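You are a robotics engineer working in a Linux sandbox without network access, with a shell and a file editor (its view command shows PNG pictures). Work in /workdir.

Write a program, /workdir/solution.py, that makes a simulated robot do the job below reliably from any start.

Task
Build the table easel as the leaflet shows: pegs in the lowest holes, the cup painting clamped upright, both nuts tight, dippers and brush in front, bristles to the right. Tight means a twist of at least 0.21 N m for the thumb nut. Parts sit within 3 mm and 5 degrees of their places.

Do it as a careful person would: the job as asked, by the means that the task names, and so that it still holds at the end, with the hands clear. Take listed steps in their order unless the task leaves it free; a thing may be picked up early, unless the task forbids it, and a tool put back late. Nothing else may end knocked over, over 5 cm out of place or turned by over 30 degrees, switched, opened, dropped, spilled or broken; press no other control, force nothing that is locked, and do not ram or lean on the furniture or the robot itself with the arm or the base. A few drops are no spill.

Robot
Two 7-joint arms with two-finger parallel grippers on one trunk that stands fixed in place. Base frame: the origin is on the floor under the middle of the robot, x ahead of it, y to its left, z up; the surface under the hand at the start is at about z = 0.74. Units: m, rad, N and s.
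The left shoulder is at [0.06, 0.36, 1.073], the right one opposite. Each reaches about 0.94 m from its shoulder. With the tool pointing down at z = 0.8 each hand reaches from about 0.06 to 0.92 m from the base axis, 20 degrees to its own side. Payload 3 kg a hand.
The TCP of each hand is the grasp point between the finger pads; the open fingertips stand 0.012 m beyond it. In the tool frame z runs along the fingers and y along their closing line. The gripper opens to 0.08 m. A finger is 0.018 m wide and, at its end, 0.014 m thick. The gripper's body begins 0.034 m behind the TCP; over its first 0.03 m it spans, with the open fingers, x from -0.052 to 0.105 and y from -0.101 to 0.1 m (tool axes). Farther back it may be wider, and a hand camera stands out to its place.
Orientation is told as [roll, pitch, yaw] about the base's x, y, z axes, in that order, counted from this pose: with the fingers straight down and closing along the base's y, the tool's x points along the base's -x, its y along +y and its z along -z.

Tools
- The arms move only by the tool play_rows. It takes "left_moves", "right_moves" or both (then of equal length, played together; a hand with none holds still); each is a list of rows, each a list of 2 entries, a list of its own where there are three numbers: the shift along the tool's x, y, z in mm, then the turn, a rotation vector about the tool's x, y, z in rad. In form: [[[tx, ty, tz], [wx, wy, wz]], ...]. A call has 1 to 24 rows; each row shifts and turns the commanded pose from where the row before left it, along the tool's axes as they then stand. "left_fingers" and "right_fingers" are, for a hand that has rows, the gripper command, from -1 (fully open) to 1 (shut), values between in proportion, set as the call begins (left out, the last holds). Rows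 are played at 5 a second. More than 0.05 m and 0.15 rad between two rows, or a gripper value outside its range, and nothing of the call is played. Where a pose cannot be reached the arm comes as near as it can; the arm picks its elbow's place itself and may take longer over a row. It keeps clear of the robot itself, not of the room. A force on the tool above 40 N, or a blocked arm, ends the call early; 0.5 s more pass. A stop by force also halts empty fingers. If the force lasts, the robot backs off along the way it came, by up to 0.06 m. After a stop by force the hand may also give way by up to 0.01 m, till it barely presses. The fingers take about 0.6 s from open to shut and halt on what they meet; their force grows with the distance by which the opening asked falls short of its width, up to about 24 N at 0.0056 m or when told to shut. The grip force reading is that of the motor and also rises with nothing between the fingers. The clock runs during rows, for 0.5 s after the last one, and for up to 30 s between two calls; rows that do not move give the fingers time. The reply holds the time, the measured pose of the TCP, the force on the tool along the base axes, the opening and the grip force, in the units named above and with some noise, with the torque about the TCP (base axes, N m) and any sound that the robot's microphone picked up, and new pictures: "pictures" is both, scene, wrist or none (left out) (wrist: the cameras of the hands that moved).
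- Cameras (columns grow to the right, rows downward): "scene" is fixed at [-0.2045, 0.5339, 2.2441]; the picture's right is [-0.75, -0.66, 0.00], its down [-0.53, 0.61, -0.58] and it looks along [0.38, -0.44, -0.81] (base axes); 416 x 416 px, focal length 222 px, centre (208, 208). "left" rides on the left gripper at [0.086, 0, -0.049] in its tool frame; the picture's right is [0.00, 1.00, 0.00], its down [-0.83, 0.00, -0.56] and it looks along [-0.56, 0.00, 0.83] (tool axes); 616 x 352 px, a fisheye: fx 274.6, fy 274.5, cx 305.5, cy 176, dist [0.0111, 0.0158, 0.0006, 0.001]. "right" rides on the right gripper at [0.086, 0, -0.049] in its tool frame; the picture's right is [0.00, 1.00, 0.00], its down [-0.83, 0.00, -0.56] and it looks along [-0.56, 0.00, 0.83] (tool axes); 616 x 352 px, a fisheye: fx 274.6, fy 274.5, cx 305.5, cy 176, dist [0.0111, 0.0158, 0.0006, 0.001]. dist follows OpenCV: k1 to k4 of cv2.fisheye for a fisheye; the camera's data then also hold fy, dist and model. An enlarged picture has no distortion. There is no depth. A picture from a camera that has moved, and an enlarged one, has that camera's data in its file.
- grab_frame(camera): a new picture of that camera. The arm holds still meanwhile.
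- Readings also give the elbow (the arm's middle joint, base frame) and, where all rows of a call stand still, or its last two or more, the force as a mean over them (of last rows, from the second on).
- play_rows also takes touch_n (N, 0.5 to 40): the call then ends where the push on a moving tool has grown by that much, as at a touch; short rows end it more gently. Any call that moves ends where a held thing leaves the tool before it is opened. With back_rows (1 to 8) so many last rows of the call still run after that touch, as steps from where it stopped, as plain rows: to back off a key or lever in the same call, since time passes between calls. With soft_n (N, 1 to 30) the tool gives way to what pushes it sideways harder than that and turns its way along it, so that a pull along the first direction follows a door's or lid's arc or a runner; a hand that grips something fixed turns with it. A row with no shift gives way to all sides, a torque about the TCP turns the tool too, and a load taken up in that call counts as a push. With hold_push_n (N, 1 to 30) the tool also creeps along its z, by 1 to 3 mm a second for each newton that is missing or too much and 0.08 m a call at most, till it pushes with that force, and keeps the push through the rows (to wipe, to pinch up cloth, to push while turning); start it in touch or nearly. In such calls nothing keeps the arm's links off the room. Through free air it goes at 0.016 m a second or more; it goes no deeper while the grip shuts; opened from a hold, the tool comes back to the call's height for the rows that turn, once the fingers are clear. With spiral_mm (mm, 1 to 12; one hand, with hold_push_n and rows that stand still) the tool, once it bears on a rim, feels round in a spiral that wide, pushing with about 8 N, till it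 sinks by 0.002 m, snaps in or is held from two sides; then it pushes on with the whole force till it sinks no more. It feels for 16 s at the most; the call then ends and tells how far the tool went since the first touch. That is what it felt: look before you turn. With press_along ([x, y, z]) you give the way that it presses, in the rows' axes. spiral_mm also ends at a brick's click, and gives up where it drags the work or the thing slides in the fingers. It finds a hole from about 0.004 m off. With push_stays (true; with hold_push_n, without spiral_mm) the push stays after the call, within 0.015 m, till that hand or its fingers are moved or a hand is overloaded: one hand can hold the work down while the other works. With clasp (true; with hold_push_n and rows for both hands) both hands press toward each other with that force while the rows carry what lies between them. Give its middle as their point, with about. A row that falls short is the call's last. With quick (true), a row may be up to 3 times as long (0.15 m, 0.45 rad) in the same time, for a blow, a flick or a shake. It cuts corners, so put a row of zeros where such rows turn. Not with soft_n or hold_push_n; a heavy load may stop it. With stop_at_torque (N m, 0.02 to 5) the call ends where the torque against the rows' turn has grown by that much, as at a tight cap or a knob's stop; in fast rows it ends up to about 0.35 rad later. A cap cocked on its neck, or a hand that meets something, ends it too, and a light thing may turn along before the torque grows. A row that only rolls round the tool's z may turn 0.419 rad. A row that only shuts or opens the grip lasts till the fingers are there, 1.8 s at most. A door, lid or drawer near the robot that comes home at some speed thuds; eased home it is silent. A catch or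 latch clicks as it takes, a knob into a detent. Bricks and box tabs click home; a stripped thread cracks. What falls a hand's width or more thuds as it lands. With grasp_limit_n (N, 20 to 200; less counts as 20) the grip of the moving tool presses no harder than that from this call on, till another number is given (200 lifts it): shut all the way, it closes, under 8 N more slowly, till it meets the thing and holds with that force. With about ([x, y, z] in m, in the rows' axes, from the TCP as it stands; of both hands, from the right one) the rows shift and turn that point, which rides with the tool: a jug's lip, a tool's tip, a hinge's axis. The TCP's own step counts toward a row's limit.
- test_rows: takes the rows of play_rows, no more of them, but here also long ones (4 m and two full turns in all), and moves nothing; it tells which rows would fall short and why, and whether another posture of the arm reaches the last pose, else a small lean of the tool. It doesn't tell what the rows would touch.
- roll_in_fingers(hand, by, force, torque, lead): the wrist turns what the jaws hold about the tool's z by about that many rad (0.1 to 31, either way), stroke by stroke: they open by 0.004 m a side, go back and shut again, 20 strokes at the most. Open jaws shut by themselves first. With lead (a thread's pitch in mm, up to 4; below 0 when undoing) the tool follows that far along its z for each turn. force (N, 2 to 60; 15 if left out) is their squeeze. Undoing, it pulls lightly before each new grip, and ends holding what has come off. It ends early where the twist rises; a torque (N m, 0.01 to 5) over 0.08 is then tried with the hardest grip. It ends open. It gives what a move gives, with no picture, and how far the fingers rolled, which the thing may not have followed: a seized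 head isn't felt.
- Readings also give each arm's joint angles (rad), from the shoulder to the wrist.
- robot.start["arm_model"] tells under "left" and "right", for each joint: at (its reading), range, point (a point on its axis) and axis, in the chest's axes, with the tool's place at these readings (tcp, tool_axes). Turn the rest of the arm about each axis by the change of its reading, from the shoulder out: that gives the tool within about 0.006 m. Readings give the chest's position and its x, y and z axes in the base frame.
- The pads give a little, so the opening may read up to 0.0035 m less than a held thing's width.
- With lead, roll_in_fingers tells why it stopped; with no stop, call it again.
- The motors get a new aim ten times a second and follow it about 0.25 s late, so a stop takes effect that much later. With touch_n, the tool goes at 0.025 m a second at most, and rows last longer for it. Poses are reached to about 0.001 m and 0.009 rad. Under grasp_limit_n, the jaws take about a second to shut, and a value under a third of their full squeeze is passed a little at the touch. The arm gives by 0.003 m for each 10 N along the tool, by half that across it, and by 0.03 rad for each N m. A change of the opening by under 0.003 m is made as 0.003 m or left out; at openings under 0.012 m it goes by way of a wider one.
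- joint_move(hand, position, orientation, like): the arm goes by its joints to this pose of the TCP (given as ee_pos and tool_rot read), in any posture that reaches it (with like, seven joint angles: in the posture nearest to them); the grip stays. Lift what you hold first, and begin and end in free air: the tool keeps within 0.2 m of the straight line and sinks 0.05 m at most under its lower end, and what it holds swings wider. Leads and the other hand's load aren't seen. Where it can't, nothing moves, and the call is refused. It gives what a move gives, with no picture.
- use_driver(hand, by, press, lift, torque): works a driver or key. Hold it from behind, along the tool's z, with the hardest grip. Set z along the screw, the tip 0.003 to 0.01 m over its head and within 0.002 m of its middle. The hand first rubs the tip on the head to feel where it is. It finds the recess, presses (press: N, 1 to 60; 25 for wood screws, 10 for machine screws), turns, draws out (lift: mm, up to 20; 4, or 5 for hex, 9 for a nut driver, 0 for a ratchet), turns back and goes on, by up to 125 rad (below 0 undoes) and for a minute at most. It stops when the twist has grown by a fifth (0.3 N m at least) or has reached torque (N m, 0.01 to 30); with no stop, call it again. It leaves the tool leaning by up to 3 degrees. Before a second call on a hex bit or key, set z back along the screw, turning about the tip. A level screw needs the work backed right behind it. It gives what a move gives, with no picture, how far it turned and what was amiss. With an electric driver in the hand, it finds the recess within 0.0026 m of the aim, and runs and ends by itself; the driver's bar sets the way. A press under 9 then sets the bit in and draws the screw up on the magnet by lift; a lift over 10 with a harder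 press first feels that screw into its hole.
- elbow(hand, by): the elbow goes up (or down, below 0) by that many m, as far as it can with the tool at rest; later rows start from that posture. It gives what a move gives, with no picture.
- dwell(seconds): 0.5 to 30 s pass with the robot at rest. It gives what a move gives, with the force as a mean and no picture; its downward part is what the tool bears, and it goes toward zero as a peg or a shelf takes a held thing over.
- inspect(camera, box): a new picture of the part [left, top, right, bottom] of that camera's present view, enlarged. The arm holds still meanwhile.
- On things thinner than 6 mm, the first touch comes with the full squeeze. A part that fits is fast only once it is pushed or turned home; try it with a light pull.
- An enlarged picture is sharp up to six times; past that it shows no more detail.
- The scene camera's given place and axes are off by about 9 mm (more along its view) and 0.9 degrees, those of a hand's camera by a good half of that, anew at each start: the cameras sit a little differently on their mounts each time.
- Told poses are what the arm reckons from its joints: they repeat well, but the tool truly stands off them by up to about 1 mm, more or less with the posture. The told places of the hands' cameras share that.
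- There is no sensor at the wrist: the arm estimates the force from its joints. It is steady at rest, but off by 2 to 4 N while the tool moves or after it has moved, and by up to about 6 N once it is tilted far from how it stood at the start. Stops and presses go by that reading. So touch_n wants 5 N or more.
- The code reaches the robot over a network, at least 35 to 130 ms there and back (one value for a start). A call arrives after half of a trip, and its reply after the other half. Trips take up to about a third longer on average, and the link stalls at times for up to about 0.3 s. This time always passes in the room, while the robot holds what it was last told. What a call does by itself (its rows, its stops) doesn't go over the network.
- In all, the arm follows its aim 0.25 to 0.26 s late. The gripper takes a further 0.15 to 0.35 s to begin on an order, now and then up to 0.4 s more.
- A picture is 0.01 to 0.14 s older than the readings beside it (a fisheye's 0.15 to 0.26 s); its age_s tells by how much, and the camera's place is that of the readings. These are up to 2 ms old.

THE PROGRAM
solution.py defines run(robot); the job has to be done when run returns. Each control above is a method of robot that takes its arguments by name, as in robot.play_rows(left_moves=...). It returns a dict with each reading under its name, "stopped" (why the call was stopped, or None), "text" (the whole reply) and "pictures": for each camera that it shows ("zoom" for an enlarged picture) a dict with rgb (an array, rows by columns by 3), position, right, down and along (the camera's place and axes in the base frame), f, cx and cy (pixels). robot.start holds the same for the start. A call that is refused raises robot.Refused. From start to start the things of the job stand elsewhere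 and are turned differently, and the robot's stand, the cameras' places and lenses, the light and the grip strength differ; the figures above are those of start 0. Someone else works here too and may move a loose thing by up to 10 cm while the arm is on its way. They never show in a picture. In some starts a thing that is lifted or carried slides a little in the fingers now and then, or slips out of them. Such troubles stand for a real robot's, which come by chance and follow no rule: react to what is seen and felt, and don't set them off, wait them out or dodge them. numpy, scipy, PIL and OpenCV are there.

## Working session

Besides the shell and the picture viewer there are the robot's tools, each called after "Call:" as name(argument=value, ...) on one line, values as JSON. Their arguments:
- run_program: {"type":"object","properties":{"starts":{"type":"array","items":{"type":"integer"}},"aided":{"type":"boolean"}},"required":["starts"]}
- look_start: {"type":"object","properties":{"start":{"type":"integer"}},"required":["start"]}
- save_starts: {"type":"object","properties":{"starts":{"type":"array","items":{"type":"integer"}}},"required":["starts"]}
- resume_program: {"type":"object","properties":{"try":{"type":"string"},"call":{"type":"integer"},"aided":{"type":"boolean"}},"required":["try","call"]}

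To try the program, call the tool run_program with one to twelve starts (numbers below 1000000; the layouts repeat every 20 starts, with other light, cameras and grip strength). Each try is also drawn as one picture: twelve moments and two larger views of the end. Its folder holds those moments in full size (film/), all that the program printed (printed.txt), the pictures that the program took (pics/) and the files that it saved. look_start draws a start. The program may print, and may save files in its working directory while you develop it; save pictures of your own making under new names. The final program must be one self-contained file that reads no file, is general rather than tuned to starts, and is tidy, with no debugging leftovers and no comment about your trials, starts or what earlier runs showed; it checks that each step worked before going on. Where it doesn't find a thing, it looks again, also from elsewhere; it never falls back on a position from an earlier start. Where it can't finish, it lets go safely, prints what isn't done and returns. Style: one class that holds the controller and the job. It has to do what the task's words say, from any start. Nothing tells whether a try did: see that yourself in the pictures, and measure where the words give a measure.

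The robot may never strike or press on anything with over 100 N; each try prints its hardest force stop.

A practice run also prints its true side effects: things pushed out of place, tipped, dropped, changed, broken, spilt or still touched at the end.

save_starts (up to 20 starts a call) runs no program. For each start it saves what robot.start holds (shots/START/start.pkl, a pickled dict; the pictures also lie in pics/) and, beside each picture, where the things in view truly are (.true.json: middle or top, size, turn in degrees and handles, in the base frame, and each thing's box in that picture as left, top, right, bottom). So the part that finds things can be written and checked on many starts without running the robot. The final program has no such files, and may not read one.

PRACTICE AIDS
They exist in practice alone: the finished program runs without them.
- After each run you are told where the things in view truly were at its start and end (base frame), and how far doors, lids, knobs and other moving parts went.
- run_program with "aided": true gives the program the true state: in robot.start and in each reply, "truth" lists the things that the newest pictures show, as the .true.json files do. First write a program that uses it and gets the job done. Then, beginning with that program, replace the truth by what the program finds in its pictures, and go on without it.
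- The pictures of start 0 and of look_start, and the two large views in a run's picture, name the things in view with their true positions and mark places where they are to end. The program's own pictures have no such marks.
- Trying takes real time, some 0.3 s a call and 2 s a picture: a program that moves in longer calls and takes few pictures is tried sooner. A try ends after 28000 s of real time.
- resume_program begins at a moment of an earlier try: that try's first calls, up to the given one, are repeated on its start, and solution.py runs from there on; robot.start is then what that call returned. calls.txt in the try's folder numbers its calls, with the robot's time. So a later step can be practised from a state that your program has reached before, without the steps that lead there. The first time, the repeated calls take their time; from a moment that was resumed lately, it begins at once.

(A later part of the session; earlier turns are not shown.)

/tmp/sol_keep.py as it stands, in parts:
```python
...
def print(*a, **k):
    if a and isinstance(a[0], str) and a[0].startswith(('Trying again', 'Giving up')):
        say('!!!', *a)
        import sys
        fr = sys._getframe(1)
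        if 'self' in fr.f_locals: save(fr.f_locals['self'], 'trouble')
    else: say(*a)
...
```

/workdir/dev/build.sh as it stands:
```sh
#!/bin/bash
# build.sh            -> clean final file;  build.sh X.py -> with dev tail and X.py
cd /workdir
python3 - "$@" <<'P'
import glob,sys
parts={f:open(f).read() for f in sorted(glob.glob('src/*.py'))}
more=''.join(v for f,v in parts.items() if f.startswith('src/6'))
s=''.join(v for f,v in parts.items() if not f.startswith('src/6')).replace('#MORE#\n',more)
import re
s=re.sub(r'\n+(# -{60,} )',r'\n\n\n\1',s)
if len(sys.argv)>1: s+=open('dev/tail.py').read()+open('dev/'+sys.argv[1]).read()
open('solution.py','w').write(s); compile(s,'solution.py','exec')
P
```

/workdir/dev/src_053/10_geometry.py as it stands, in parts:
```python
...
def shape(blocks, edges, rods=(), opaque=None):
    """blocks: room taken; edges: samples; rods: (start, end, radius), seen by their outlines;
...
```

View /workdir/runs/053_start203/film.png

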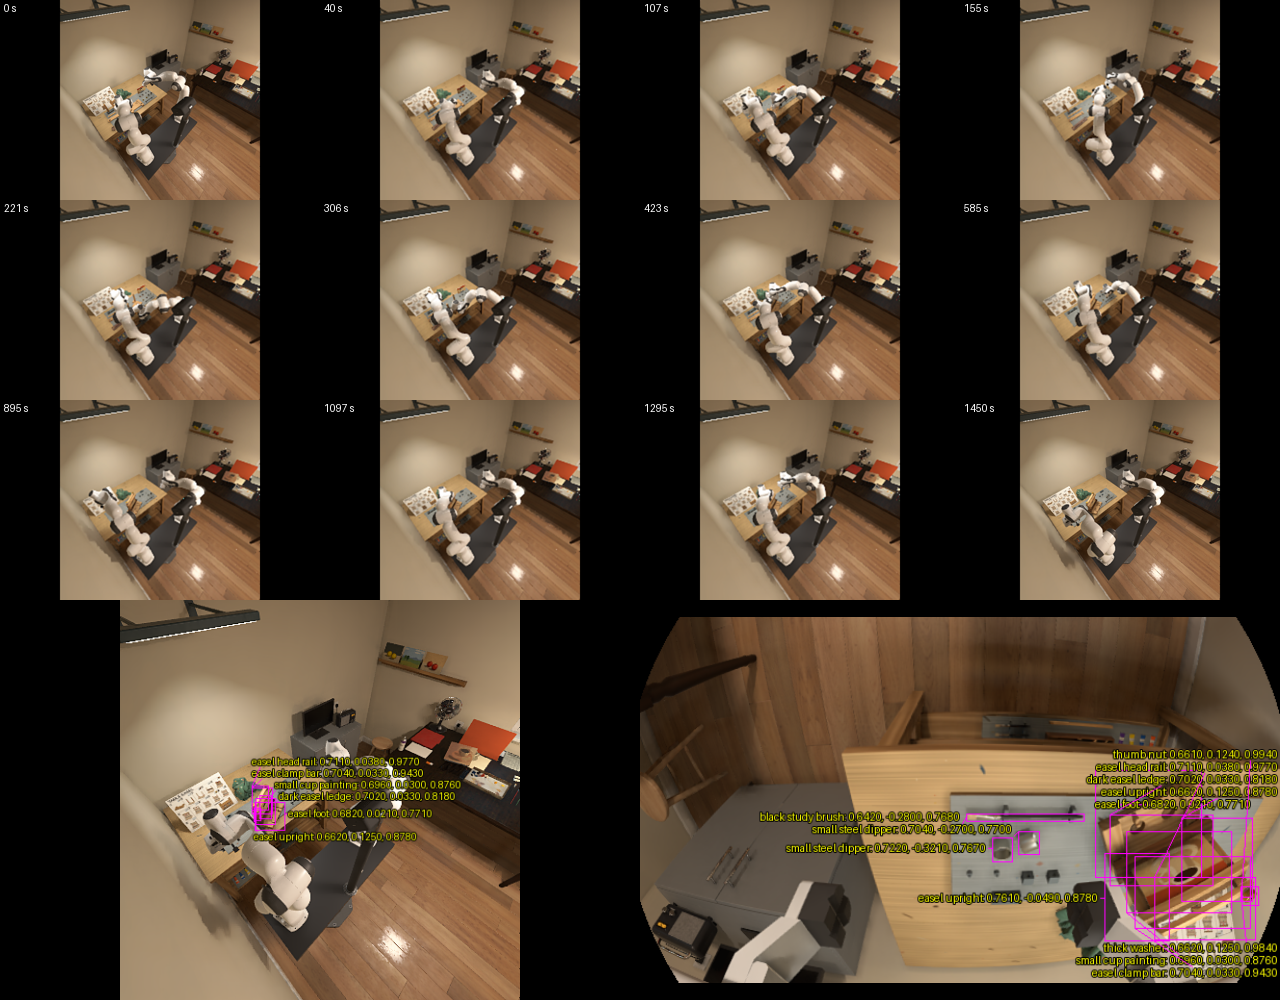

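View /workdir/runs/053_start200/film.png

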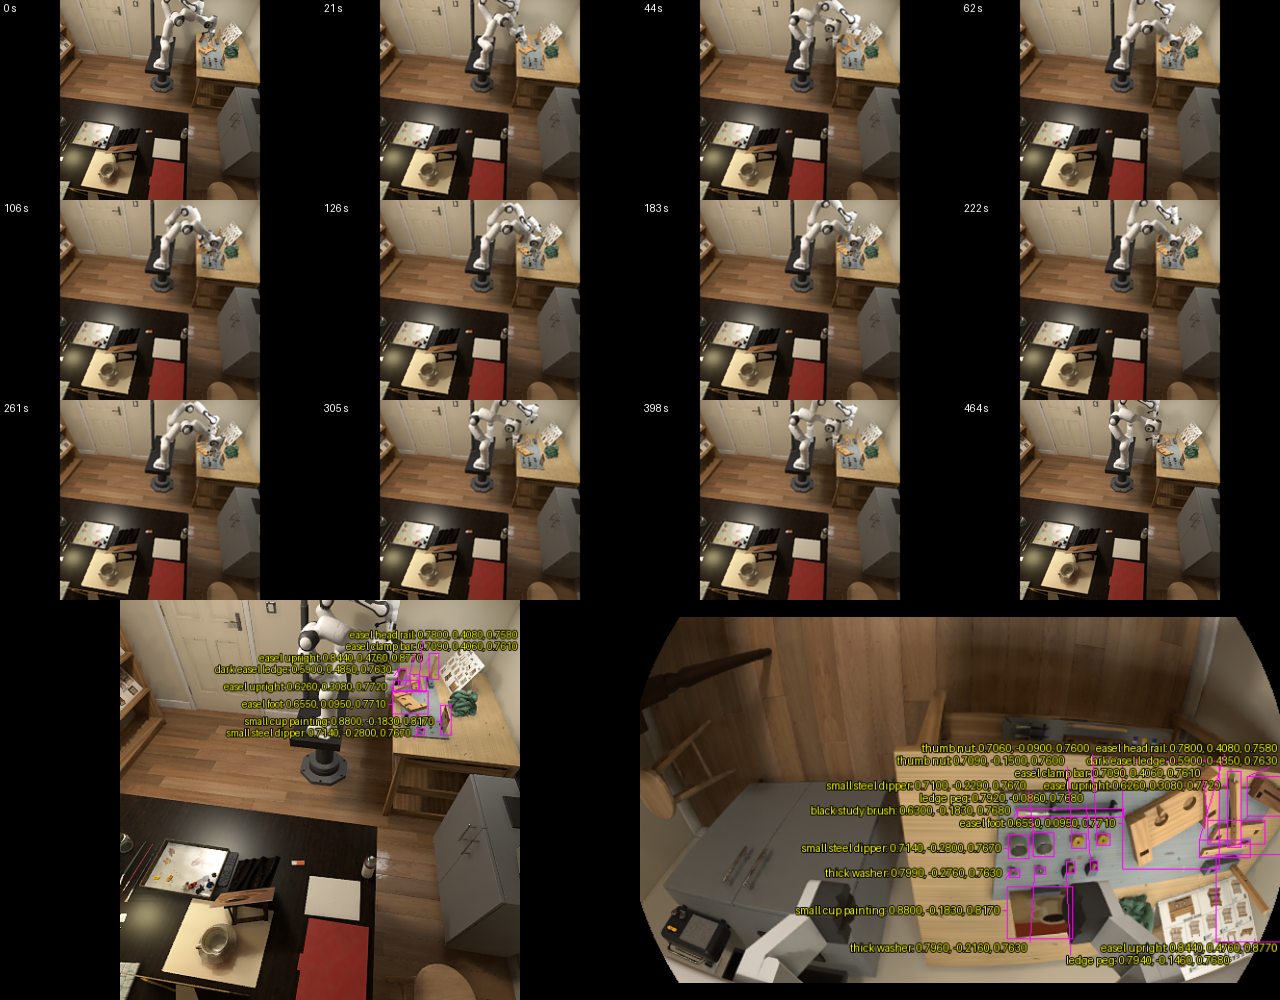

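View /workdir/runs/053_start212/film.png

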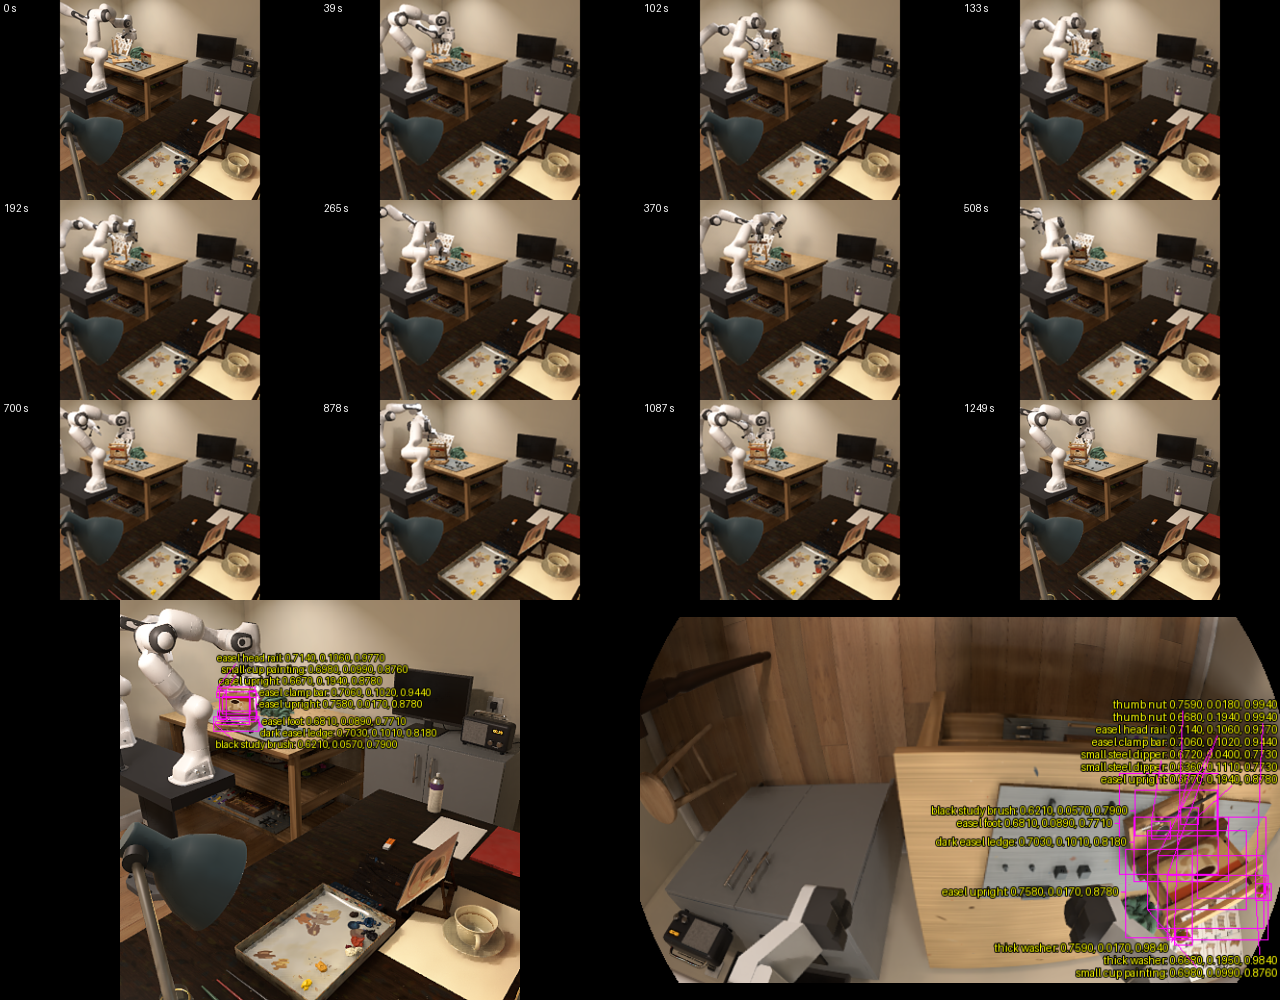

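```bash
cd /workdir; cat runs/053_start200/printed.txt | cut -c1-200; sed -n 55,163p runs/053_start200/calls.txt | cut -c1-100 | paste - - - ; ls runs/053_start200/pics/*.png | xargs -n1 basename | tr '\n' ' '; cat dev/tail.py; cat dev/v.py
```

```text
Trying again: the right upright slipped out of the fingers.
Trying again: no hand can bring the right upright to its seat.
Trying again: no hand can bring the right upright to its seat.
Trying again: no hand can bring the right upright to its seat.
Trying again: no hand can bring the right upright to its seat.
Trying again: no hand can bring the right upright to its seat.
Trying again: no hand can bring the right upright to its seat.
Giving up: the left hand did not get there (it fell short). Not done: the right upright, the left upright, the right peg, the left peg, the ledge, the painting, the clamp, the rail, the right washer, 
55 118.8 s play_rows	56 120.2 s joint_move	57 121.4 s play_rows
58 121.5 s inspect	59 124.2 s joint_move	60 124.2 s inspect
61 125.5 s play_rows	62 127.9 s play_rows	63 129.1 s play_rows
64 132.1 s play_rows	65 134.3 s joint_move	66 135.9 s play_rows
67 136.0 s inspect	68 137.7 s joint_move	69 137.8 s inspect
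70 152.0 s joint_move	71 152.1 s inspect	72 167.2 s joint_move
73 167.3 s inspect	74 182.8 s joint_move	75 182.9 s inspect
76 196.9 s joint_move	77 197.0 s inspect	78 203.3 s joint_move
79 203.4 s inspect	80 205.7 s joint_move	81 205.8 s inspect
82 207.6 s joint_move	83 207.7 s inspect	84 221.8 s joint_move
85 221.9 s inspect	86 225.6 s joint_move	87 225.7 s inspect
88 228.7 s joint_move	89 228.8 s inspect	90 233.6 s joint_move
91 233.7 s inspect	92 247.6 s joint_move	93 247.7 s inspect
94 252.0 s joint_move	95 252.1 s inspect	96 258.1 s joint_move
97 258.2 s inspect	98 260.8 s joint_move	99 260.9 s inspect
100 275.1 s joint_move	101 275.1 s inspect	102 280.9 s joint_move
103 283.1 s joint_move	104 283.2 s inspect	105 286.4 s joint_move
106 289.5 s joint_move	107 289.6 s inspect	108 291.6 s joint_move
109 291.7 s inspect	110 305.2 s joint_move	111 305.3 s inspect
112 317.8 s joint_move	113 317.9 s inspect	114 333.6 s play_rows
115 335.2 s joint_move	116 335.3 s inspect	117 349.6 s joint_move
118 352.8 s joint_move	119 352.9 s inspect	120 356.1 s joint_move
121 359.2 s joint_move	122 359.3 s inspect	123 361.4 s joint_move
124 361.5 s inspect	125 374.9 s joint_move	126 375.0 s inspect
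127 378.1 s joint_move	128 378.2 s inspect	129 380.7 s joint_move
130 380.8 s inspect	131 384.4 s joint_move	132 384.5 s inspect
133 398.1 s joint_move	134 398.2 s inspect	135 412.0 s joint_move
136 412.1 s inspect	137 419.2 s joint_move	138 419.3 s inspect
139 420.9 s joint_move	140 421.0 s inspect	141 422.6 s joint_move
142 422.7 s inspect	143 426.7 s joint_move	144 426.8 s inspect
145 428.5 s play_rows	146 430.9 s play_rows	147 432.1 s play_rows
148 434.5 s play_rows	149 436.5 s play_rows	150 440.4 s joint_move
151 441.9 s play_rows	152 446.1 s joint_move	153 447.9 s play_rows
154 449.3 s play_rows	155 450.2 s play_rows	156 451.6 s play_rows
157 454.2 s play_rows	158 456.0 s play_rows	159 457.2 s play_rows
160 458.8 s play_rows	161 462.0 s joint_move	162 463.6 s play_rows
163 464.4 s joint_move		
000_left.png 000_right.png 000_scene.png 002_right.png 003_left.png 006_zoom.png 009_zoom.png 012_zoom.png 014_zoom.png 017_zoom.png 019_zoom.png 024_zoom.png 026_zoom.png 029_zoom.png 031_zoom.png 034_zoom.png 036_zoom.png 040_zoom.png 041_zoom.png 044_zoom.png 046_zoom.png 049_zoom.png 052_left.png 073_zoom.png 075_zoom.png 084_zoom.png 086_zoom.png 089_zoom.png 092_zoom.png 095_zoom.png 098_zoom.png 100_zoom.png 102_zoom.png 105_zoom.png 108_zoom.png 110_zoom.png 112_zoom.png 115_zoom.png 118_zoom.png 120_zoom.png 122_zoom.png 125_zoom.png 128_zoom.png 131_zoom.png 134_zoom.png 137_zoom.png 140_zoom.png 142_zoom.png 146_zoom.png 150_zoom.png 153_zoom.png 155_zoom.png 158_zoom.png 160_zoom.png 162_zoom.png 164_zoom.png 167_zoom.png 169_zoom.png 172_zoom.png 174_zoom.png 176_zoom.png 178_zoom.png 

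# ======================================================== development only
import time, pickle, os, glob, traceback
np.set_printoptions(precision=2, suppress=True, linewidth=200)
DEV = Record(calls=0, n=0, t0=time.time(), quiet=False)
def show(T): return f"{T[:3,3]} {Rotation.from_matrix(T[:3,:3]).as_euler('xyz',degrees=True)}"
_print = print
def log(*a):
    with open('log.txt', 'a') as f: _print(f'[{DEV.calls}]', *a, file=f)
def say(*a): log(*a); _print(f'[{DEV.calls}]', *a)
class Proxy:
    def __init__(s, robot): s.r = robot; s.start = robot.start; s.Refused = robot.Refused
    def __getattr__(s, k):
        def f(**kw):
            r = getattr(s.r, k)(**kw); DEV.calls += 1
            for l in r['text'].split('\n'):
                if l and not l.startswith(('left_','right_','time_s','chest','left joints','right joints','taken','every row')) and 'times; it has' not in l: log('   >>', k, l[:300])
            if r.get('stopped'): log('   STOP', r['stopped'][:200])
            return r
        return f
_snap = EaselBuilder.snap
def snap(self, hand, points=None):
    v = _snap(self, hand, points); v.n = DEV.n; DEV.n += 1
    d = dict(vars(v)); d['image'] = (v.image * 255).round().astype(np.uint8); d['fits'] = []; d['call'] = DEV.calls
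    v.dump = d; pickle.dump(d, open(f'v{v.n:03d}.pkl', 'wb'))
    return v
EaselBuilder.snap = snap
_fit = fit
def fit(model, guess, views, doubt, cover=(), search=True):
    r = _fit(model, guess, views, doubt, cover, search)
    name = [k for k, m in globals().items() if m is model][0]
    for v in views:
        if hasattr(v, 'dump'):
            v.dump['fits'].append(dict(name=name, guess=guess, pose=r.pose, score=r.score, share=r.share, doubt=doubt, cover=list(cover), count=len(r.points)))
            pickle.dump(v.dump, open(f'v{v.n:03d}.pkl', 'wb'))
            if not DEV.quiet: log(f'   fit v{v.n} {name} share {r.share:.2f} score {r.score:.2f} n {len(r.points)} change', as_six(inverse(guess) @ r.pose) * [1, 1, 1, 57.3, 57.3, 57.3])
    return r
def wrap(name, before=None, after=None):
    f = getattr(EaselBuilder, name, None)
    if f is None: return
    def g(self, *a, **k):
        if before: before(self, *a, **k)
        r = f(self, *a, **k)
        if after: after(self, r, *a, **k)
        return r
    setattr(EaselBuilder, name, g)
def save(self, tag):
    d = {k: v for k, v in vars(self).items() if k != 'robot'}
    pickle.dump((d, DEV.calls, DEV.n), open(f'state_{DEV.calls:04d}.pkl', 'wb'))
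    log(f'=== STATE {tag} robot time {self.readings["time_s"]} real {time.time() - DEV.t0:.0f}')
def restore(robot, runid, call):
    self = EaselBuilder.__new__(EaselBuilder)
    d, DEV.calls, DEV.n = pickle.load(open(glob.glob(f'/workdir/runs/{runid}*/state_{call:04d}.pkl')[0], 'rb'))
    vars(self).update(d); self.robot = Proxy(robot); self.readings.update(robot.start)
    site = self.parts['foot'].seat
    for item in LEAFLET: vars(self.parts[item.name]).update(vars(item))
    self.parts['foot'].seat = site
    for a in self.arms.values(): a.park = frame(a.shoulder * (1, 1.12, 1) + (350, 0, 50)) @ DOWN
    return self
def quiet(v): DEV.quiet = v
wrap('detect', lambda s, *a, **k: quiet(True), lambda s, r, *a, **k: (quiet(False), log('   detect', np.array([f.score for f in r[:6]]))))
wrap('calibrate', None, lambda s, r, h: log('calib', h, as_six(s.arms[h].lens_error) * [1, 1, 1, 1e3, 1e3, 1e3], 'tilt', as_six(frame(turn=s.arms[h].tilt))[3:] * 1000, 'foot', show(s.place('foot'))))
wrap('find_loose', None, lambda s, r, n, *a, **k: log('found', n, show(s.place(n)) if r else 'NOT'))
wrap('find_tray', None, lambda s, r, *a: log('tray', r and show(s.tray)))
wrap('observe', None, lambda s, r, n, d, v: [log('   obs', k, show(s.place(k))) for k in n])
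wrap('gap_doubt', None, lambda s, r, n, d, p: log('   gap', np.sqrt(np.diag(r)), 'off', as_six(inverse(s.seat(s.parts[n[0]])) @ s.place(n[0]))[:3]) if len(n) > 1 else 0)
def ori(p,yaw=0,pitch=0,roll=0): return frame(p)@spin(Z,yaw)@spin(X,roll)@spin(Y,-pitch)@DOWN
_play = EaselBuilder.play
def play(self, hand, legs, **o):
    r = _play(self, hand, legs, **o)
    if legs[-1][1] < 16:
        d = as_six(inverse(legs[-1][0]) @ self.tool(hand))
        log(f'   play {hand} {o} to', legs[-1][0][:3, 3], 'err', (self.tool(hand) - legs[-1][0])[:3, 3], d[3:] * 1000, 'F', np.array(self.readings[hand + '_contact_force']), f'w {self.opening(hand):.1f}')
    return r
EaselBuilder.play = play
wrap('set_fingers', None, lambda s, r, h, o: log('   fingers', h, o, s.opening(h), s.readings[h + '_grasp_force'], 'F', np.array(s.readings[h + '_contact_force'])))
wrap('take', lambda s, p: log('TAKE', p.name, p.hand, f'{p.cost:.1f}', show(p.tool @ DOWN), 'opening', p.grip.opening))
wrap('put', lambda s, p: log('PUT', p.name))
wrap('choose_site', None, lambda s, r: (log('site', show(inverse(s.tray) @ s.parts['foot'].seat), show(s.parts['foot'].seat)), save(s, 'survey')))
wrap('install', None, lambda s, r, n, *a, **k: (log('  off seat', as_six(inverse(s.seat(s.parts[n])) @ s.place(n)) * [1, 1, 1, 57.3, 57.3, 57.3]) if s.parts[n].on else 0, save(s, n)))
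def swivel(b, hand):
    arm = b.arms[hand]; t = b.told(hand); st = posture(arm, t[None, :3, 3], t[None, :3, 2])
    e = np.array(b.readings[hand + '_elbow']) * 1000
    return f"{hand} tcp {t[:3,3].round()} tw {twist(arm, t[None])[0]:.0f} lean {st.lean[0]:.2f} elbow {e.round()} side {(e - arm.shoulder) @ st.side[0]:.0f} q {np.array(b.readings[hand + '_joint angles'])} t {b.readings['time_s']}"
wrap('follow', None, lambda s, r, h, p, j: log('   went', [tuple(x) for x in p[1:-1, :3, 3].round().astype(int).tolist()], swivel(s, h), 'dq', np.abs(np.array(s.readings[h + '_joint angles']) - j[-1]).max().round(2)))
def steps(robot, runid, call, names, prep=None):
    if runid: b = restore(robot, runid, call)
    else:
        b = EaselBuilder(Proxy(robot)); b.survey(); b.choose_site()
    if prep: prep(b)
    try:
        for n in names: b.persist(b.install, n)
    except Exception:
        log(traceback.format_exc()[-900:]); save(b, 'crash')
    return b
_slide = EaselBuilder.slide
def slide(self, hand, legs, **o):
    p = self.tool(hand)[:3, 3].copy(); EaselBuilder.play = _play
    try: r = _slide(self, hand, legs, **o)
    finally: EaselBuilder.play = play
    log(f'   slide {hand} {o} by', legs[-1][0], 'left', p + legs[-1][0] - self.tool(hand)[:3, 3], 'F', np.array(self.readings[hand + '_contact_force']), f'w {self.opening(hand):.1f}')
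    return r
EaselBuilder.slide = slide

def sight_before(s, p, g): DEV.held = s.parts[p.name].pose.copy()
def sight_after(s, r, p, g):
    d = as_six(frame(p.grip.pose[:3, 3] * 0) @ s.parts[p.name].pose @ inverse(DEV.held)) * [1, 1, 1, 57.3, 57.3, 57.3]
    log('   INHAND', p.name, d)
wrap('sight', sight_before, sight_after)
wrap('seek', lambda s, n: log('SEEK', n, show(s.place(n))), lambda s, r, n: log('   sought', n, s.parts[n].stage, show(s.place(n))))
def print(*a, **k):
    if a and isinstance(a[0], str) and a[0].startswith(('Trying again', 'Giving up')):
        say('!!!', *a)
        import sys
        fr = sys._getframe(1)
        if 'self' in fr.f_locals: save(fr.f_locals['self'], 'trouble')
    else: say(*a)
def whole(robot): EaselBuilder(Proxy(robot)).run()
def onward(robot, runid, call, prep=None):
    b = restore(robot, runid, call); b.survey = b.choose_site = lambda: None
    if prep: prep(b)
    global save
    _save = save
    def save(self, tag):
        k = {n: vars(self).pop(n) for n in ('survey', 'choose_site')}; _save(self, tag); vars(self).update(k)
    b.run()
"""python3 dev/v.py RUN 'idx list' cols cell [nofit|crop|name]  -> /tmp/a.png with the fits drawn"""
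import sys
exec(open('/workdir/dev/off.py').read())
def lv(run,i):
    d=pickle.load(open(glob.glob(f'/workdir/runs/{run}*/v{i:03d}.pkl')[0],'rb'));v=Record(**d)
    v.image=d['image'].astype(np.float32)/255;v.rgb=(v.image**2*255);return v
def drawv(v,fits,k=2,crop=False):
    im=cv2.resize(np.ascontiguousarray((v.image[...,::-1]**1.5*255).astype(np.uint8)),None,fx=k,fy=k,interpolation=cv2.INTER_CUBIC);A=[]
    for f in fits:
        u,n,_,_=outline(globals()[f['name']],f['pose'],v,f.get('cover',()))
        if not len(u): continue
        s,o=edge_profile(v,u,n,5);s=widened(s,o,.8)[0][:,10];A.append(u)
        for a,b in zip(u,s): cv2.circle(im,tuple(np.round((a+.5)*k-.5).astype(int)),1,(0,255,0) if b>.4 else (0,0,255),-1)
    if crop and A:
        A=np.vstack(A)*k;lo=np.maximum(A.min(0)-40,0).astype(int);hi=(A.max(0)+40).astype(int);im=im[lo[1]:hi[1],lo[0]:hi[0]]
    return np.ascontiguousarray(im)
if __name__=='__main__' and len(sys.argv)>2:
    a=sys.argv;idx=list(eval(a[2]));mode=a[5] if len(a)>5 else ''
    ims=[]
    for i in idx:
        v=lv(a[1],i);F=[] if mode=='nofit' else v.fits
        if len(F)>6: F=[f for f in F if f['score']>.55]
        ims.append(drawv(v,F,2,mode=='crop'))
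    sheet(ims,int(a[3]) if len(a)>3 else 3,int(a[4]) if len(a)>4 else 616,labels=[f'v{i}' for i in idx])
```

```bash
cd /workdir; cat dev/fake.py; ls dev; cat dev/x.py dev/d1.py
```

```text
import time,subprocess,pickle,json,glob
subprocess.run('cp /workdir/solution.py /tmp/sol_keep.py; /workdir/dev/build.sh; cp /workdir/solution.py /tmp/sol_clean.py; cp /tmp/sol_keep.py /workdir/solution.py',shell=True)
exec(compile(open('/tmp/sol_clean.py').read(),'/tmp/sol_clean.py','exec'))
np.set_printoptions(precision=2,suppress=True,linewidth=220)
def show(T): return f"{T[:3,3]} {Rotation.from_matrix(T[:3,:3]).as_euler('xyz',degrees=True)}"
def truth(s):
    out={}
    for h in('scene','left','right'):
        for t in json.load(open(f'/workdir/shots/{s}/pics/000_{h}.true.json'))['things']: out[(t['name'],tuple(t['centre']))]=t
    return list(out.values())
def fake(s):
    b=EaselBuilder(Record(start=pickle.load(open(f'/workdir/shots/{s}/start.pkl','rb'))));tr=truth(s)
    g=lambda n:[t for t in tr if t['name']==n]
    P=lambda t:shift(t['centre'][0]*1000,t['centre'][1]*1000,752)@spin(Z,t['yaw']+90)
    p=g('small cup painting')[0];u=g('easel upright')[0];b.tray=P(p)
    for n,part in b.parts.items():
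        if part.holder is not None: b.set_place(n,b.tray@part.holder,None)
    for n,k in(('foot','easel foot'),('ledge','dark easel ledge'),('clamp','easel clamp bar'),('rail','easel head rail')): b.set_place(n,P(g(k)[0]),None)
    for n,k in(('nut','thumb nut'),('dipper','small steel dipper')):
        for side,t in zip(('right','left'),sorted(g(k),key=lambda t:-t['centre'][1])): b.set_place(f'{side} {n}',P(t),None)
    return b
def dry(b,easel,verbose=False):
    out={};b.parts['foot'].seat=easel
    with b.supposing():
        for n,p in b.parts.items():
            out[n]=pl=b.plan(n,p);b.set_place(n,b.seat(p),None)
    return out
NAMES=['body1','body2','blackbox','stalk','link7','bump','camera','wrist1','wrist2','forearm','disc']+['fing']*6
def why(b,hand,name,tools,opening):
    arm=b.arms[hand];best=[]
    mv=np.hstack([arm_solids(arm,tools),solids(tools,finger_blocks(opening))])
    obs={n:solids(b.place(n),p.kind.model.blocks)[0] for n,p in b.parts.items() if n!=name and p.pose is not None}
    obs['tray']=solids(b.tray,TRAY.blocks)[0];obs['room']=solids(b.tray,ROOM_BLOCKS)[0]
    for k in range(mv.shape[1]):
        for n,o in obs.items():
            c=clearance(mv[:,k:k+1],o).min()
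            if c<(3 if k>10 else 10): best.append((round(c,1),NAMES[k],n))
    return f"strain {strain(arm,tools).max():.2f} "+str([(float(a),x,y) for a,x,y in sorted(best)[:4]])
def upto(b,easel,name):
    for n,p in b.parts.items():
        if n==name: break
        b.set_place(n,easel if n=='foot' else b.seat(p),None);p.stage='done'
def state(run,call):
    b=EaselBuilder.__new__(EaselBuilder);d,_,_=pickle.load(open(glob.glob(f'/workdir/runs/{run}*/state_{call:04d}.pkl')[0],'rb'));vars(b).update(d)
    site=b.parts['foot'].seat
    for item in LEAFLET: vars(b.parts[item.name]).update(vars(item))
    b.parts['foot'].seat=site
    return b
def lv(run,i):
    d=pickle.load(open(glob.glob(f'/workdir/runs/{run}*/v{i:03d}.pkl')[0],'rb'));v=Record(**d)
    v.image=d['image'].astype(np.float32)/255;return v
def states(run): return sorted(int(f[-8:-4]) for f in glob.glob(f'/workdir/runs/{run}*/state_*.pkl'))
def explain(b,n,most=4):
    part=b.parts[n];print(n,show(b.place(n)),'x',b.place(n)[:3,0],'z',b.place(n)[:3,2],'tray',(inverse(b.tray)@b.place(n))[:3,3])
    for hand in HANDS:
        fixed=b.surroundings(hand,[n]);arm=b.arms[hand];rows=[]
        for g in part.kind.grips:
            tools=b.place(n)@part.kind.alike@g.pose
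            s=strain(arm,tools);r=np.minimum(clearance(arm_solids(arm,tools),fixed,14),5*clearance(solids(tools,finger_blocks(g.opening)),fixed,3))
            bad=np.maximum(s-1,0)*30+np.maximum(2-r,0);i=np.argmin(bad)
            rows.append((bad[i],g,tools[i]))
        rows.sort(key=lambda r:r[0])
        for bad,g,t in rows[:most]:
            c=b.taking(hand,n,g,fixed)[0];m=b.giving(hand,n,g,part,fixed)[0]
            print(f'  {hand} w{g.width} o{g.opening} d{g.depth} dir',t[:3,2],f'take {c:.0f} give {m:.0f}',why(b,hand,n,t[None],g.opening))
build.sh
d1.py
e1.py
e2.py
e3.py
e4.py
e5.py
ed.py
fake.py
g.sh
hand.py
l.sh
meas.py
mk.sh
n1.py
n2.py
n3.py
off.py
p1.py
rect.py
sheet.py
sites.pkl
sol_040.py
sol_042.py
sol_047.py
sol_053.py
src_042
src_047
src_053
tail.py
v.py
x.py
xlib.py
def run(robot): whole(robot)
def run(robot):
    rng = np.random.default_rng(int(np.asarray(robot.start['pictures']['left']['rgb'], np.int64).sum()))
    side = lambda: ('right ', 'left ')[rng.integers(2)]
    drops = {side() + ('upright', 'peg')[rng.integers(2)], side() + 'washer', 'left nut', side() + 'dipper', 'brush'}
    say('drops', drops)
    b = EaselBuilder(Proxy(robot)); _follow = EaselBuilder.follow
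    def follow(self, hand, poses, joints):
        arm = self.arms[hand]
        if arm.held not in drops: return _follow(self, hand, poses, joints)
        drops.remove(arm.held)
        lengths = np.r_[0, np.cumsum(np.linalg.norm(np.diff(poses[:, :3, 3], axis=0), axis=1))]
        at = rng.uniform(0.03, 0.8) * lengths[-1]; k = int(np.searchsorted(lengths, at)); u = (at - lengths[k - 1]) / (lengths[k] - lengths[k - 1])
        q = joints[k - 1] + u * (joints[k] - joints[k - 1])
        if k == 1:
            p = poses[0] + u * (poses[1] - poses[0]); self.move(hand, [p], 30)
        else:
            p = forward(arm, q[None])[0][0]
            _follow(self, hand, np.array([*poses[:k], p, p]), np.array([*joints[:k], q, q]))
        say('DROP', arm.held, show(self.place(arm.held)), 'tray', show(inverse(self.tray) @ self.place(arm.held)))
        self.set_fingers(hand, self.opening(hand) + 10); self.call('dwell', seconds=1.5); self.set_fingers(hand, 0)
        say('did not fall'); raise RuntimeError('test')
    EaselBuilder.follow = follow
    _finish = EaselBuilder.finish
    def finish(self, name):
        if name == 'left nut': self.parts[name].stage = 'done'
        else: _finish(self, name)
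    EaselBuilder.finish = finish
    global TRIES; TRIES = 5
    b.survey(); b.choose_site()
    for name, part in b.parts.items():
        try: b.persist(b.install, name)
        except RuntimeError as e:
            say('FAILED', name, e); save(b, 'failed')
            if not name.endswith(('washer', 'nut', 'dipper', 'brush')): break
            try: b.persist(b.withdraw)
            except RuntimeError: break
            part.lost, part.stage = False, 'done'
            if name.endswith('washer'): b.parts[name.replace('washer', 'nut')].stage = 'done'
    say('END')
```

```bash
cd /workdir; cat dev/sheet.py; sed -n 30,60p runs/053_start200/calls.txt | cut -c1-100 | paste - - - ; python3 - <<'P'
import cv2,numpy as np
names='052_left 073_zoom 075_zoom 084_zoom 086_zoom 095_zoom 098_zoom 100_zoom 102_zoom 174_zoom 176_zoom 178_zoom'.split()
ims=[]
for n in names:
    im=cv2.imread(f'runs/053_start200/pics/{n}.png');k=min(480/im.shape[1],400/im.shape[0]);im=cv2.resize(im,None,fx=k,fy=k,interpolation=cv2.INTER_AREA)
    c=np.zeros((400,480,3),np.uint8);c[:im.shape[0],:im.shape[1]]=im;cv2.putText(c,n,(5,20),0,.6,(0,255,255),2);ims.append(c)
cv2.imwrite('/tmp/a.png',np.vstack([np.hstack(ims[i:i+4]) for i in range(0,12,4)]))
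P
```

```text
import sys,pickle,glob,cv2,numpy as np
def sheet(ims,cols=3,cell=616,out='/tmp/a.png',labels=None,rot=True):
    T=[]
    for i,im in enumerate(ims):
        if rot: im=cv2.rotate(im,cv2.ROTATE_180)
        k=cell/max(im.shape[:2]); im=cv2.resize(im,None,fx=k,fy=k,interpolation=cv2.INTER_AREA if k<1 else cv2.INTER_CUBIC)
        if labels: cv2.putText(im,labels[i],(3,14),0,.5,(0,255,255),1)
        T.append(im)
    rows=[]
    for i in range(0,len(T),cols):
        H=max(t.shape[0] for t in T[i:i+cols]); r=np.zeros((H,cell*cols,3),np.uint8)
        for j,t in enumerate(T[i:i+cols]): r[:t.shape[0],j*cell:j*cell+min(cell,t.shape[1])]=t[:,:cell]
        rows.append(r)
    cv2.imwrite(out,np.vstack(rows))
if __name__=='__main__':
    d=sys.argv[1]; idx=eval(sys.argv[2]); cols=int(sys.argv[3]) if len(sys.argv)>3 else 3; cell=int(sys.argv[4]) if len(sys.argv)>4 else 616
    F=sorted(glob.glob(glob.glob(f'/workdir/runs/{d}*')[0]+'/p*.pkl')); F=[F[i] for i in idx]
    sheet([np.ascontiguousarray(pickle.load(open(f,'rb'))['rgb'][...,::-1]) for f in F],cols,cell,labels=[f.split('/')[-1][:-4] for f in F],out=sys.argv[5] if len(sys.argv)>5 else '/tmp/a.png')
30 50.1 s joint_move	31 52.4 s joint_move	32 52.5 s inspect
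33 55.0 s inspect	34 57.4 s joint_move	35 57.5 s inspect
36 59.6 s joint_move	37 59.7 s inspect	38 62.4 s joint_move
39 62.5 s inspect	40 94.0 s joint_move	41 94.0 s grab_frame
42 95.3 s play_rows	43 97.7 s play_rows	44 99.4 s play_rows
45 101.8 s play_rows	46 102.9 s play_rows	47 105.7 s joint_move
48 107.3 s play_rows	49 108.3 s play_rows	50 109.7 s play_rows
51 112.3 s play_rows	52 115.2 s play_rows	53 116.4 s play_rows
54 117.8 s play_rows	55 118.8 s play_rows	56 120.2 s joint_move
57 121.4 s play_rows	58 121.5 s inspect	59 124.2 s joint_move
60 124.2 s inspect		
```

View /tmp/a.png

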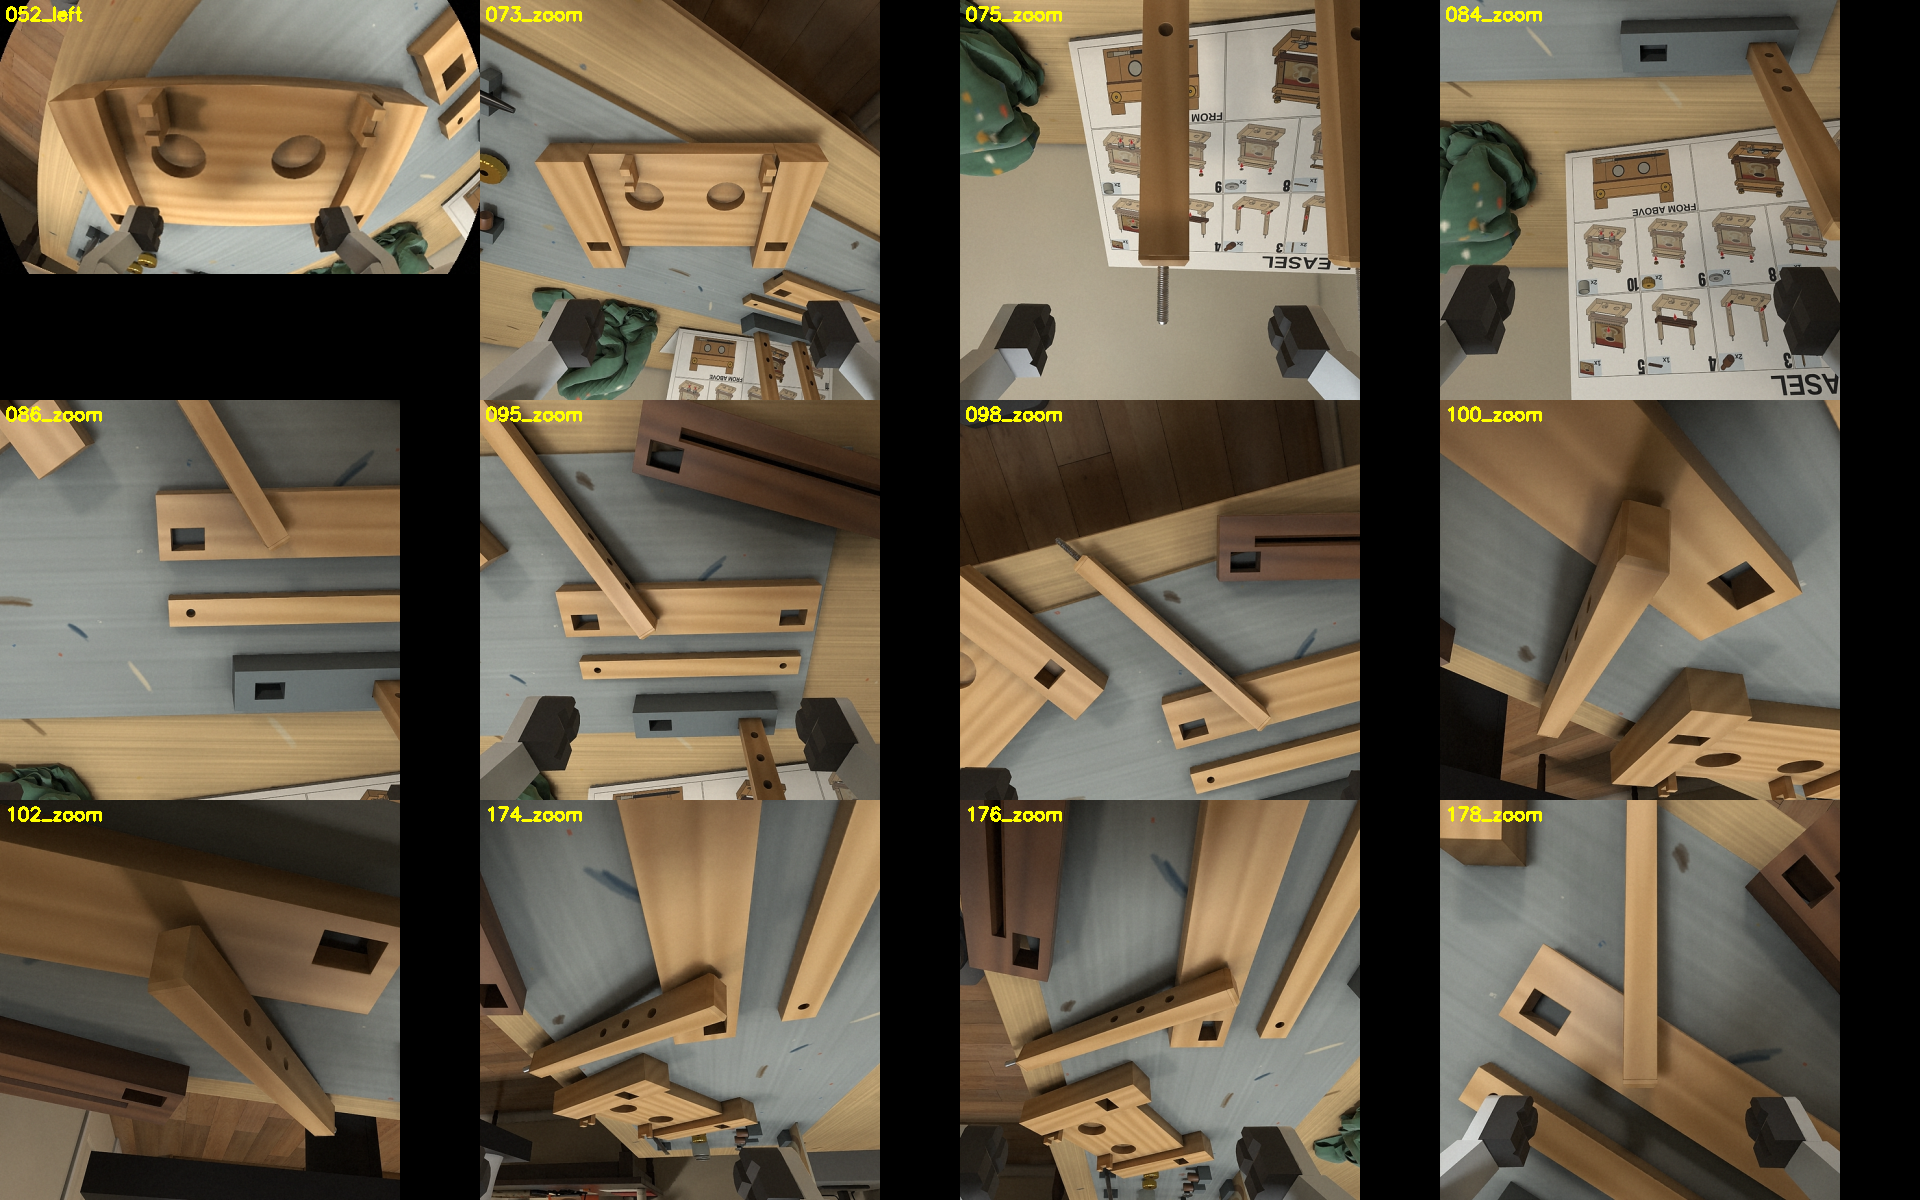

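```bash
cd /workdir; cat > solution.py <<'P'
def run(robot):
    r = robot.dwell(seconds=0.5)
    print(r['text'])
P
```

```text
(no output)
```

Call:
resume_program(try="053_start200", call=66)

```text
start 200: the program ran to its end; ended at 137 s after 1 calls; force stops 0; side effects: none; picture: runs/054_start200/film.png
truly, at the start (base frame, m): easel foot middle [0.7, 0.123, 0.771], turned -139.0 degrees; easel upright middle [0.878, 0.466, 0.877], turned -90.0 degrees; ledge peg middle [0.802, -0.094, 0.768], turned -90.0 degrees; thick washer middle [0.801, -0.224, 0.763], turned -90.0 degrees; small steel dipper middle [0.714, -0.233, 0.767], turned -11.0 degrees; easel upright middle [0.878, 0.366, 0.877], turned -90.0 degrees; ledge peg middle [0.802, -0.154, 0.768], turned -90.0 degrees; thick washer middle [0.801, -0.284, 0.763], turned -90.0 degrees; small steel dipper middle [0.716, -0.284, 0.767], turned -90.0 degrees; dark easel ledge middle [0.623, 0.485, 0.763], turned -106.0 degrees; small cup painting middle [0.886, -0.195, 0.817], turned -90.0 degrees; easel clamp bar middle [0.739, 0.401, 0.761], turned -90.0 degrees; easel head rail middle [0.811, 0.401, 0.758], turned -90.0 degrees; black study brush middle [0.636, -0.184, 0.768], turned -90.0 degrees; thumb nut middle [0.717, -0.094, 0.76], turned -90.0 degrees; thumb nut middle [0.716, -0.154, 0.76], turned -90.0 degrees
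truly, at the end (base frame, m): easel foot middle [0.655, 0.095, 0.771], turned -57.0 degrees; easel upright middle [0.844, 0.476, 0.877], turned -88.0 degrees; ledge peg middle [0.792, -0.086, 0.768], turned -88.0 degrees; thick washer middle [0.796, -0.216, 0.763], turned -88.0 degrees; small steel dipper middle [0.71, -0.229, 0.767], turned -9.0 degrees; easel upright middle [0.62, 0.302, 0.771], turned 2.0 degrees; ledge peg middle [0.794, -0.146, 0.768], turned -88.0 degrees; thick washer middle [0.799, -0.276, 0.763], turned -88.0 degrees; small steel dipper middle [0.714, -0.28, 0.767], turned -88.0 degrees; dark easel ledge middle [0.59, 0.485, 0.763], turned -103.0 degrees; small cup painting middle [0.88, -0.183, 0.817], turned -88.0 degrees; easel clamp bar middle [0.709, 0.406, 0.761], turned -88.0 degrees; easel head rail middle [0.78, 0.408, 0.758], turned -88.0 degrees; black study brush middle [0.63, -0.183, 0.768], turned -88.0 degrees; thumb nut middle [0.706, -0.09, 0.76], turned -88.0 degrees; thumb nut middle [0.709, -0.15, 0.76], turned -88.0 degrees
time_s: 137.0
left_ee_pos: [0.7853, 0.365, 1.0301]
left_tool_rot: [0.002, -0.19, 0.002]
left_contact_force: [1.4, -1.4, 0.8]
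left_mean force: [1.36, -1.36, 0.78]
left_ft_torque: [-0.02, 0.27, 0.07]
left_width: 0.0801
left_grasp_force: 0.1
left_joint angles: [-0.03, 0.482, 0.028, 1.553, -0.017, 0.916, 0.005]
left_elbow: [0.279, 0.3641, 1.3151]
right_ee_pos: [0.6996, -0.2938, 0.9129]
right_tool_rot: [0.0, 0.159, 0.267]
right_contact_force: [-1.1, -0.5, 0.3]
right_mean force: [-1.16, -0.53, 0.45]
right_ft_torque: [0.17, -0.09, 0.16]
right_width: 0.0801
right_grasp_force: 0.1
right_joint angles: [0.108, 0.545, 0.002, 1.684, -0.03, 1.07, -0.141]
right_elbow: [0.2929, -0.335, 1.301]
chest position: [-0.0001, 0.0001, 1.0732]
chest axes: [[1.0, 0.0, 0.0], [0.0, 1.0, 0.0], [0.0, 0.0, 1.0]]
```

Call:
resume_program(try="053_start200", call=63)

```text
start 200: the program ran to its end; ended at 130 s after 1 calls; force stops 0; side effects: easel mast1 is still touched; picture: runs/055_start200/film.png
truly, at the start (base frame, m): easel foot middle [0.7, 0.123, 0.771], turned -139.0 degrees; easel upright middle [0.878, 0.466, 0.877], turned -90.0 degrees; ledge peg middle [0.802, -0.094, 0.768], turned -90.0 degrees; thick washer middle [0.801, -0.224, 0.763], turned -90.0 degrees; small steel dipper middle [0.714, -0.233, 0.767], turned -11.0 degrees; easel upright middle [0.878, 0.366, 0.877], turned -90.0 degrees; ledge peg middle [0.802, -0.154, 0.768], turned -90.0 degrees; thick washer middle [0.801, -0.284, 0.763], turned -90.0 degrees; small steel dipper middle [0.716, -0.284, 0.767], turned -90.0 degrees; dark easel ledge middle [0.623, 0.485, 0.763], turned -106.0 degrees; small cup painting middle [0.886, -0.195, 0.817], turned -90.0 degrees; easel clamp bar middle [0.739, 0.401, 0.761], turned -90.0 degrees; easel head rail middle [0.811, 0.401, 0.758], turned -90.0 degrees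; black study brush middle [0.636, -0.184, 0.768], turned -90.0 degrees; thumb nut middle [0.717, -0.094, 0.76], turned -90.0 degrees; thumb nut middle [0.716, -0.154, 0.76], turned -90.0 degrees
truly, at the end (base frame, m): easel foot middle [0.673, 0.093, 0.771], turned -59.0 degrees; easel upright middle [0.878, 0.465, 0.877], turned -90.0 degrees; ledge peg middle [0.802, -0.094, 0.768], turned -90.0 degrees; thick washer middle [0.801, -0.224, 0.763], turned -90.0 degrees; small steel dipper middle [0.714, -0.233, 0.767], turned -11.0 degrees; easel upright middle [0.878, 0.365, 0.878], turned -90.0 degrees; ledge peg middle [0.802, -0.154, 0.768], turned -90.0 degrees; thick washer middle [0.801, -0.284, 0.763], turned -90.0 degrees; small steel dipper middle [0.716, -0.284, 0.767], turned -90.0 degrees; dark easel ledge middle [0.623, 0.485, 0.763], turned -106.0 degrees; small cup painting middle [0.886, -0.195, 0.817], turned -90.0 degrees; easel clamp bar middle [0.739, 0.401, 0.761], turned -90.0 degrees; easel head rail middle [0.811, 0.401, 0.758], turned -90.0 degrees; black study brush middle [0.636, -0.184, 0.768], turned -90.0 degrees; thumb nut middle [0.717, -0.094, 0.76], turned -90.0 degrees; thumb nut middle [0.716, -0.154, 0.76], turned -90.0 degrees
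time_s: 130.2
left_ee_pos: [0.8756, 0.3656, 0.9565]
left_tool_rot: [0.011, -0.876, -0.001]
left_contact_force: [0.0, -1.0, -0.2]
left_mean force: [-0.03, -0.96, -0.25]
left_ft_torque: [-0.15, 0.24, 0.06]
left_width: 0.0241
left_grasp_force: 29.7
left_joint angles: [-0.003, 0.759, -0.014, 1.628, -0.047, -0.124, 0.044]
left_elbow: [0.337, 0.3621, 1.2451]
right_ee_pos: [0.6996, -0.2938, 0.9129]
right_tool_rot: [0.0, 0.159, 0.267]
right_contact_force: [-1.6, -1.6, 0.3]
right_mean force: [-1.75, -1.53, 0.4]
right_ft_torque: [0.21, -0.09, 0.03]
right_width: 0.0801
right_grasp_force: 0.1
right_joint angles: [0.108, 0.545, 0.002, 1.684, -0.03, 1.07, -0.141]
right_elbow: [0.2929, -0.335, 1.301]
chest position: [-0.0001, 0.0001, 1.0732]
chest axes: [[1.0, 0.0, 0.0], [0.0, 1.0, 0.0], [0.0, 0.0, 1.0]]
```

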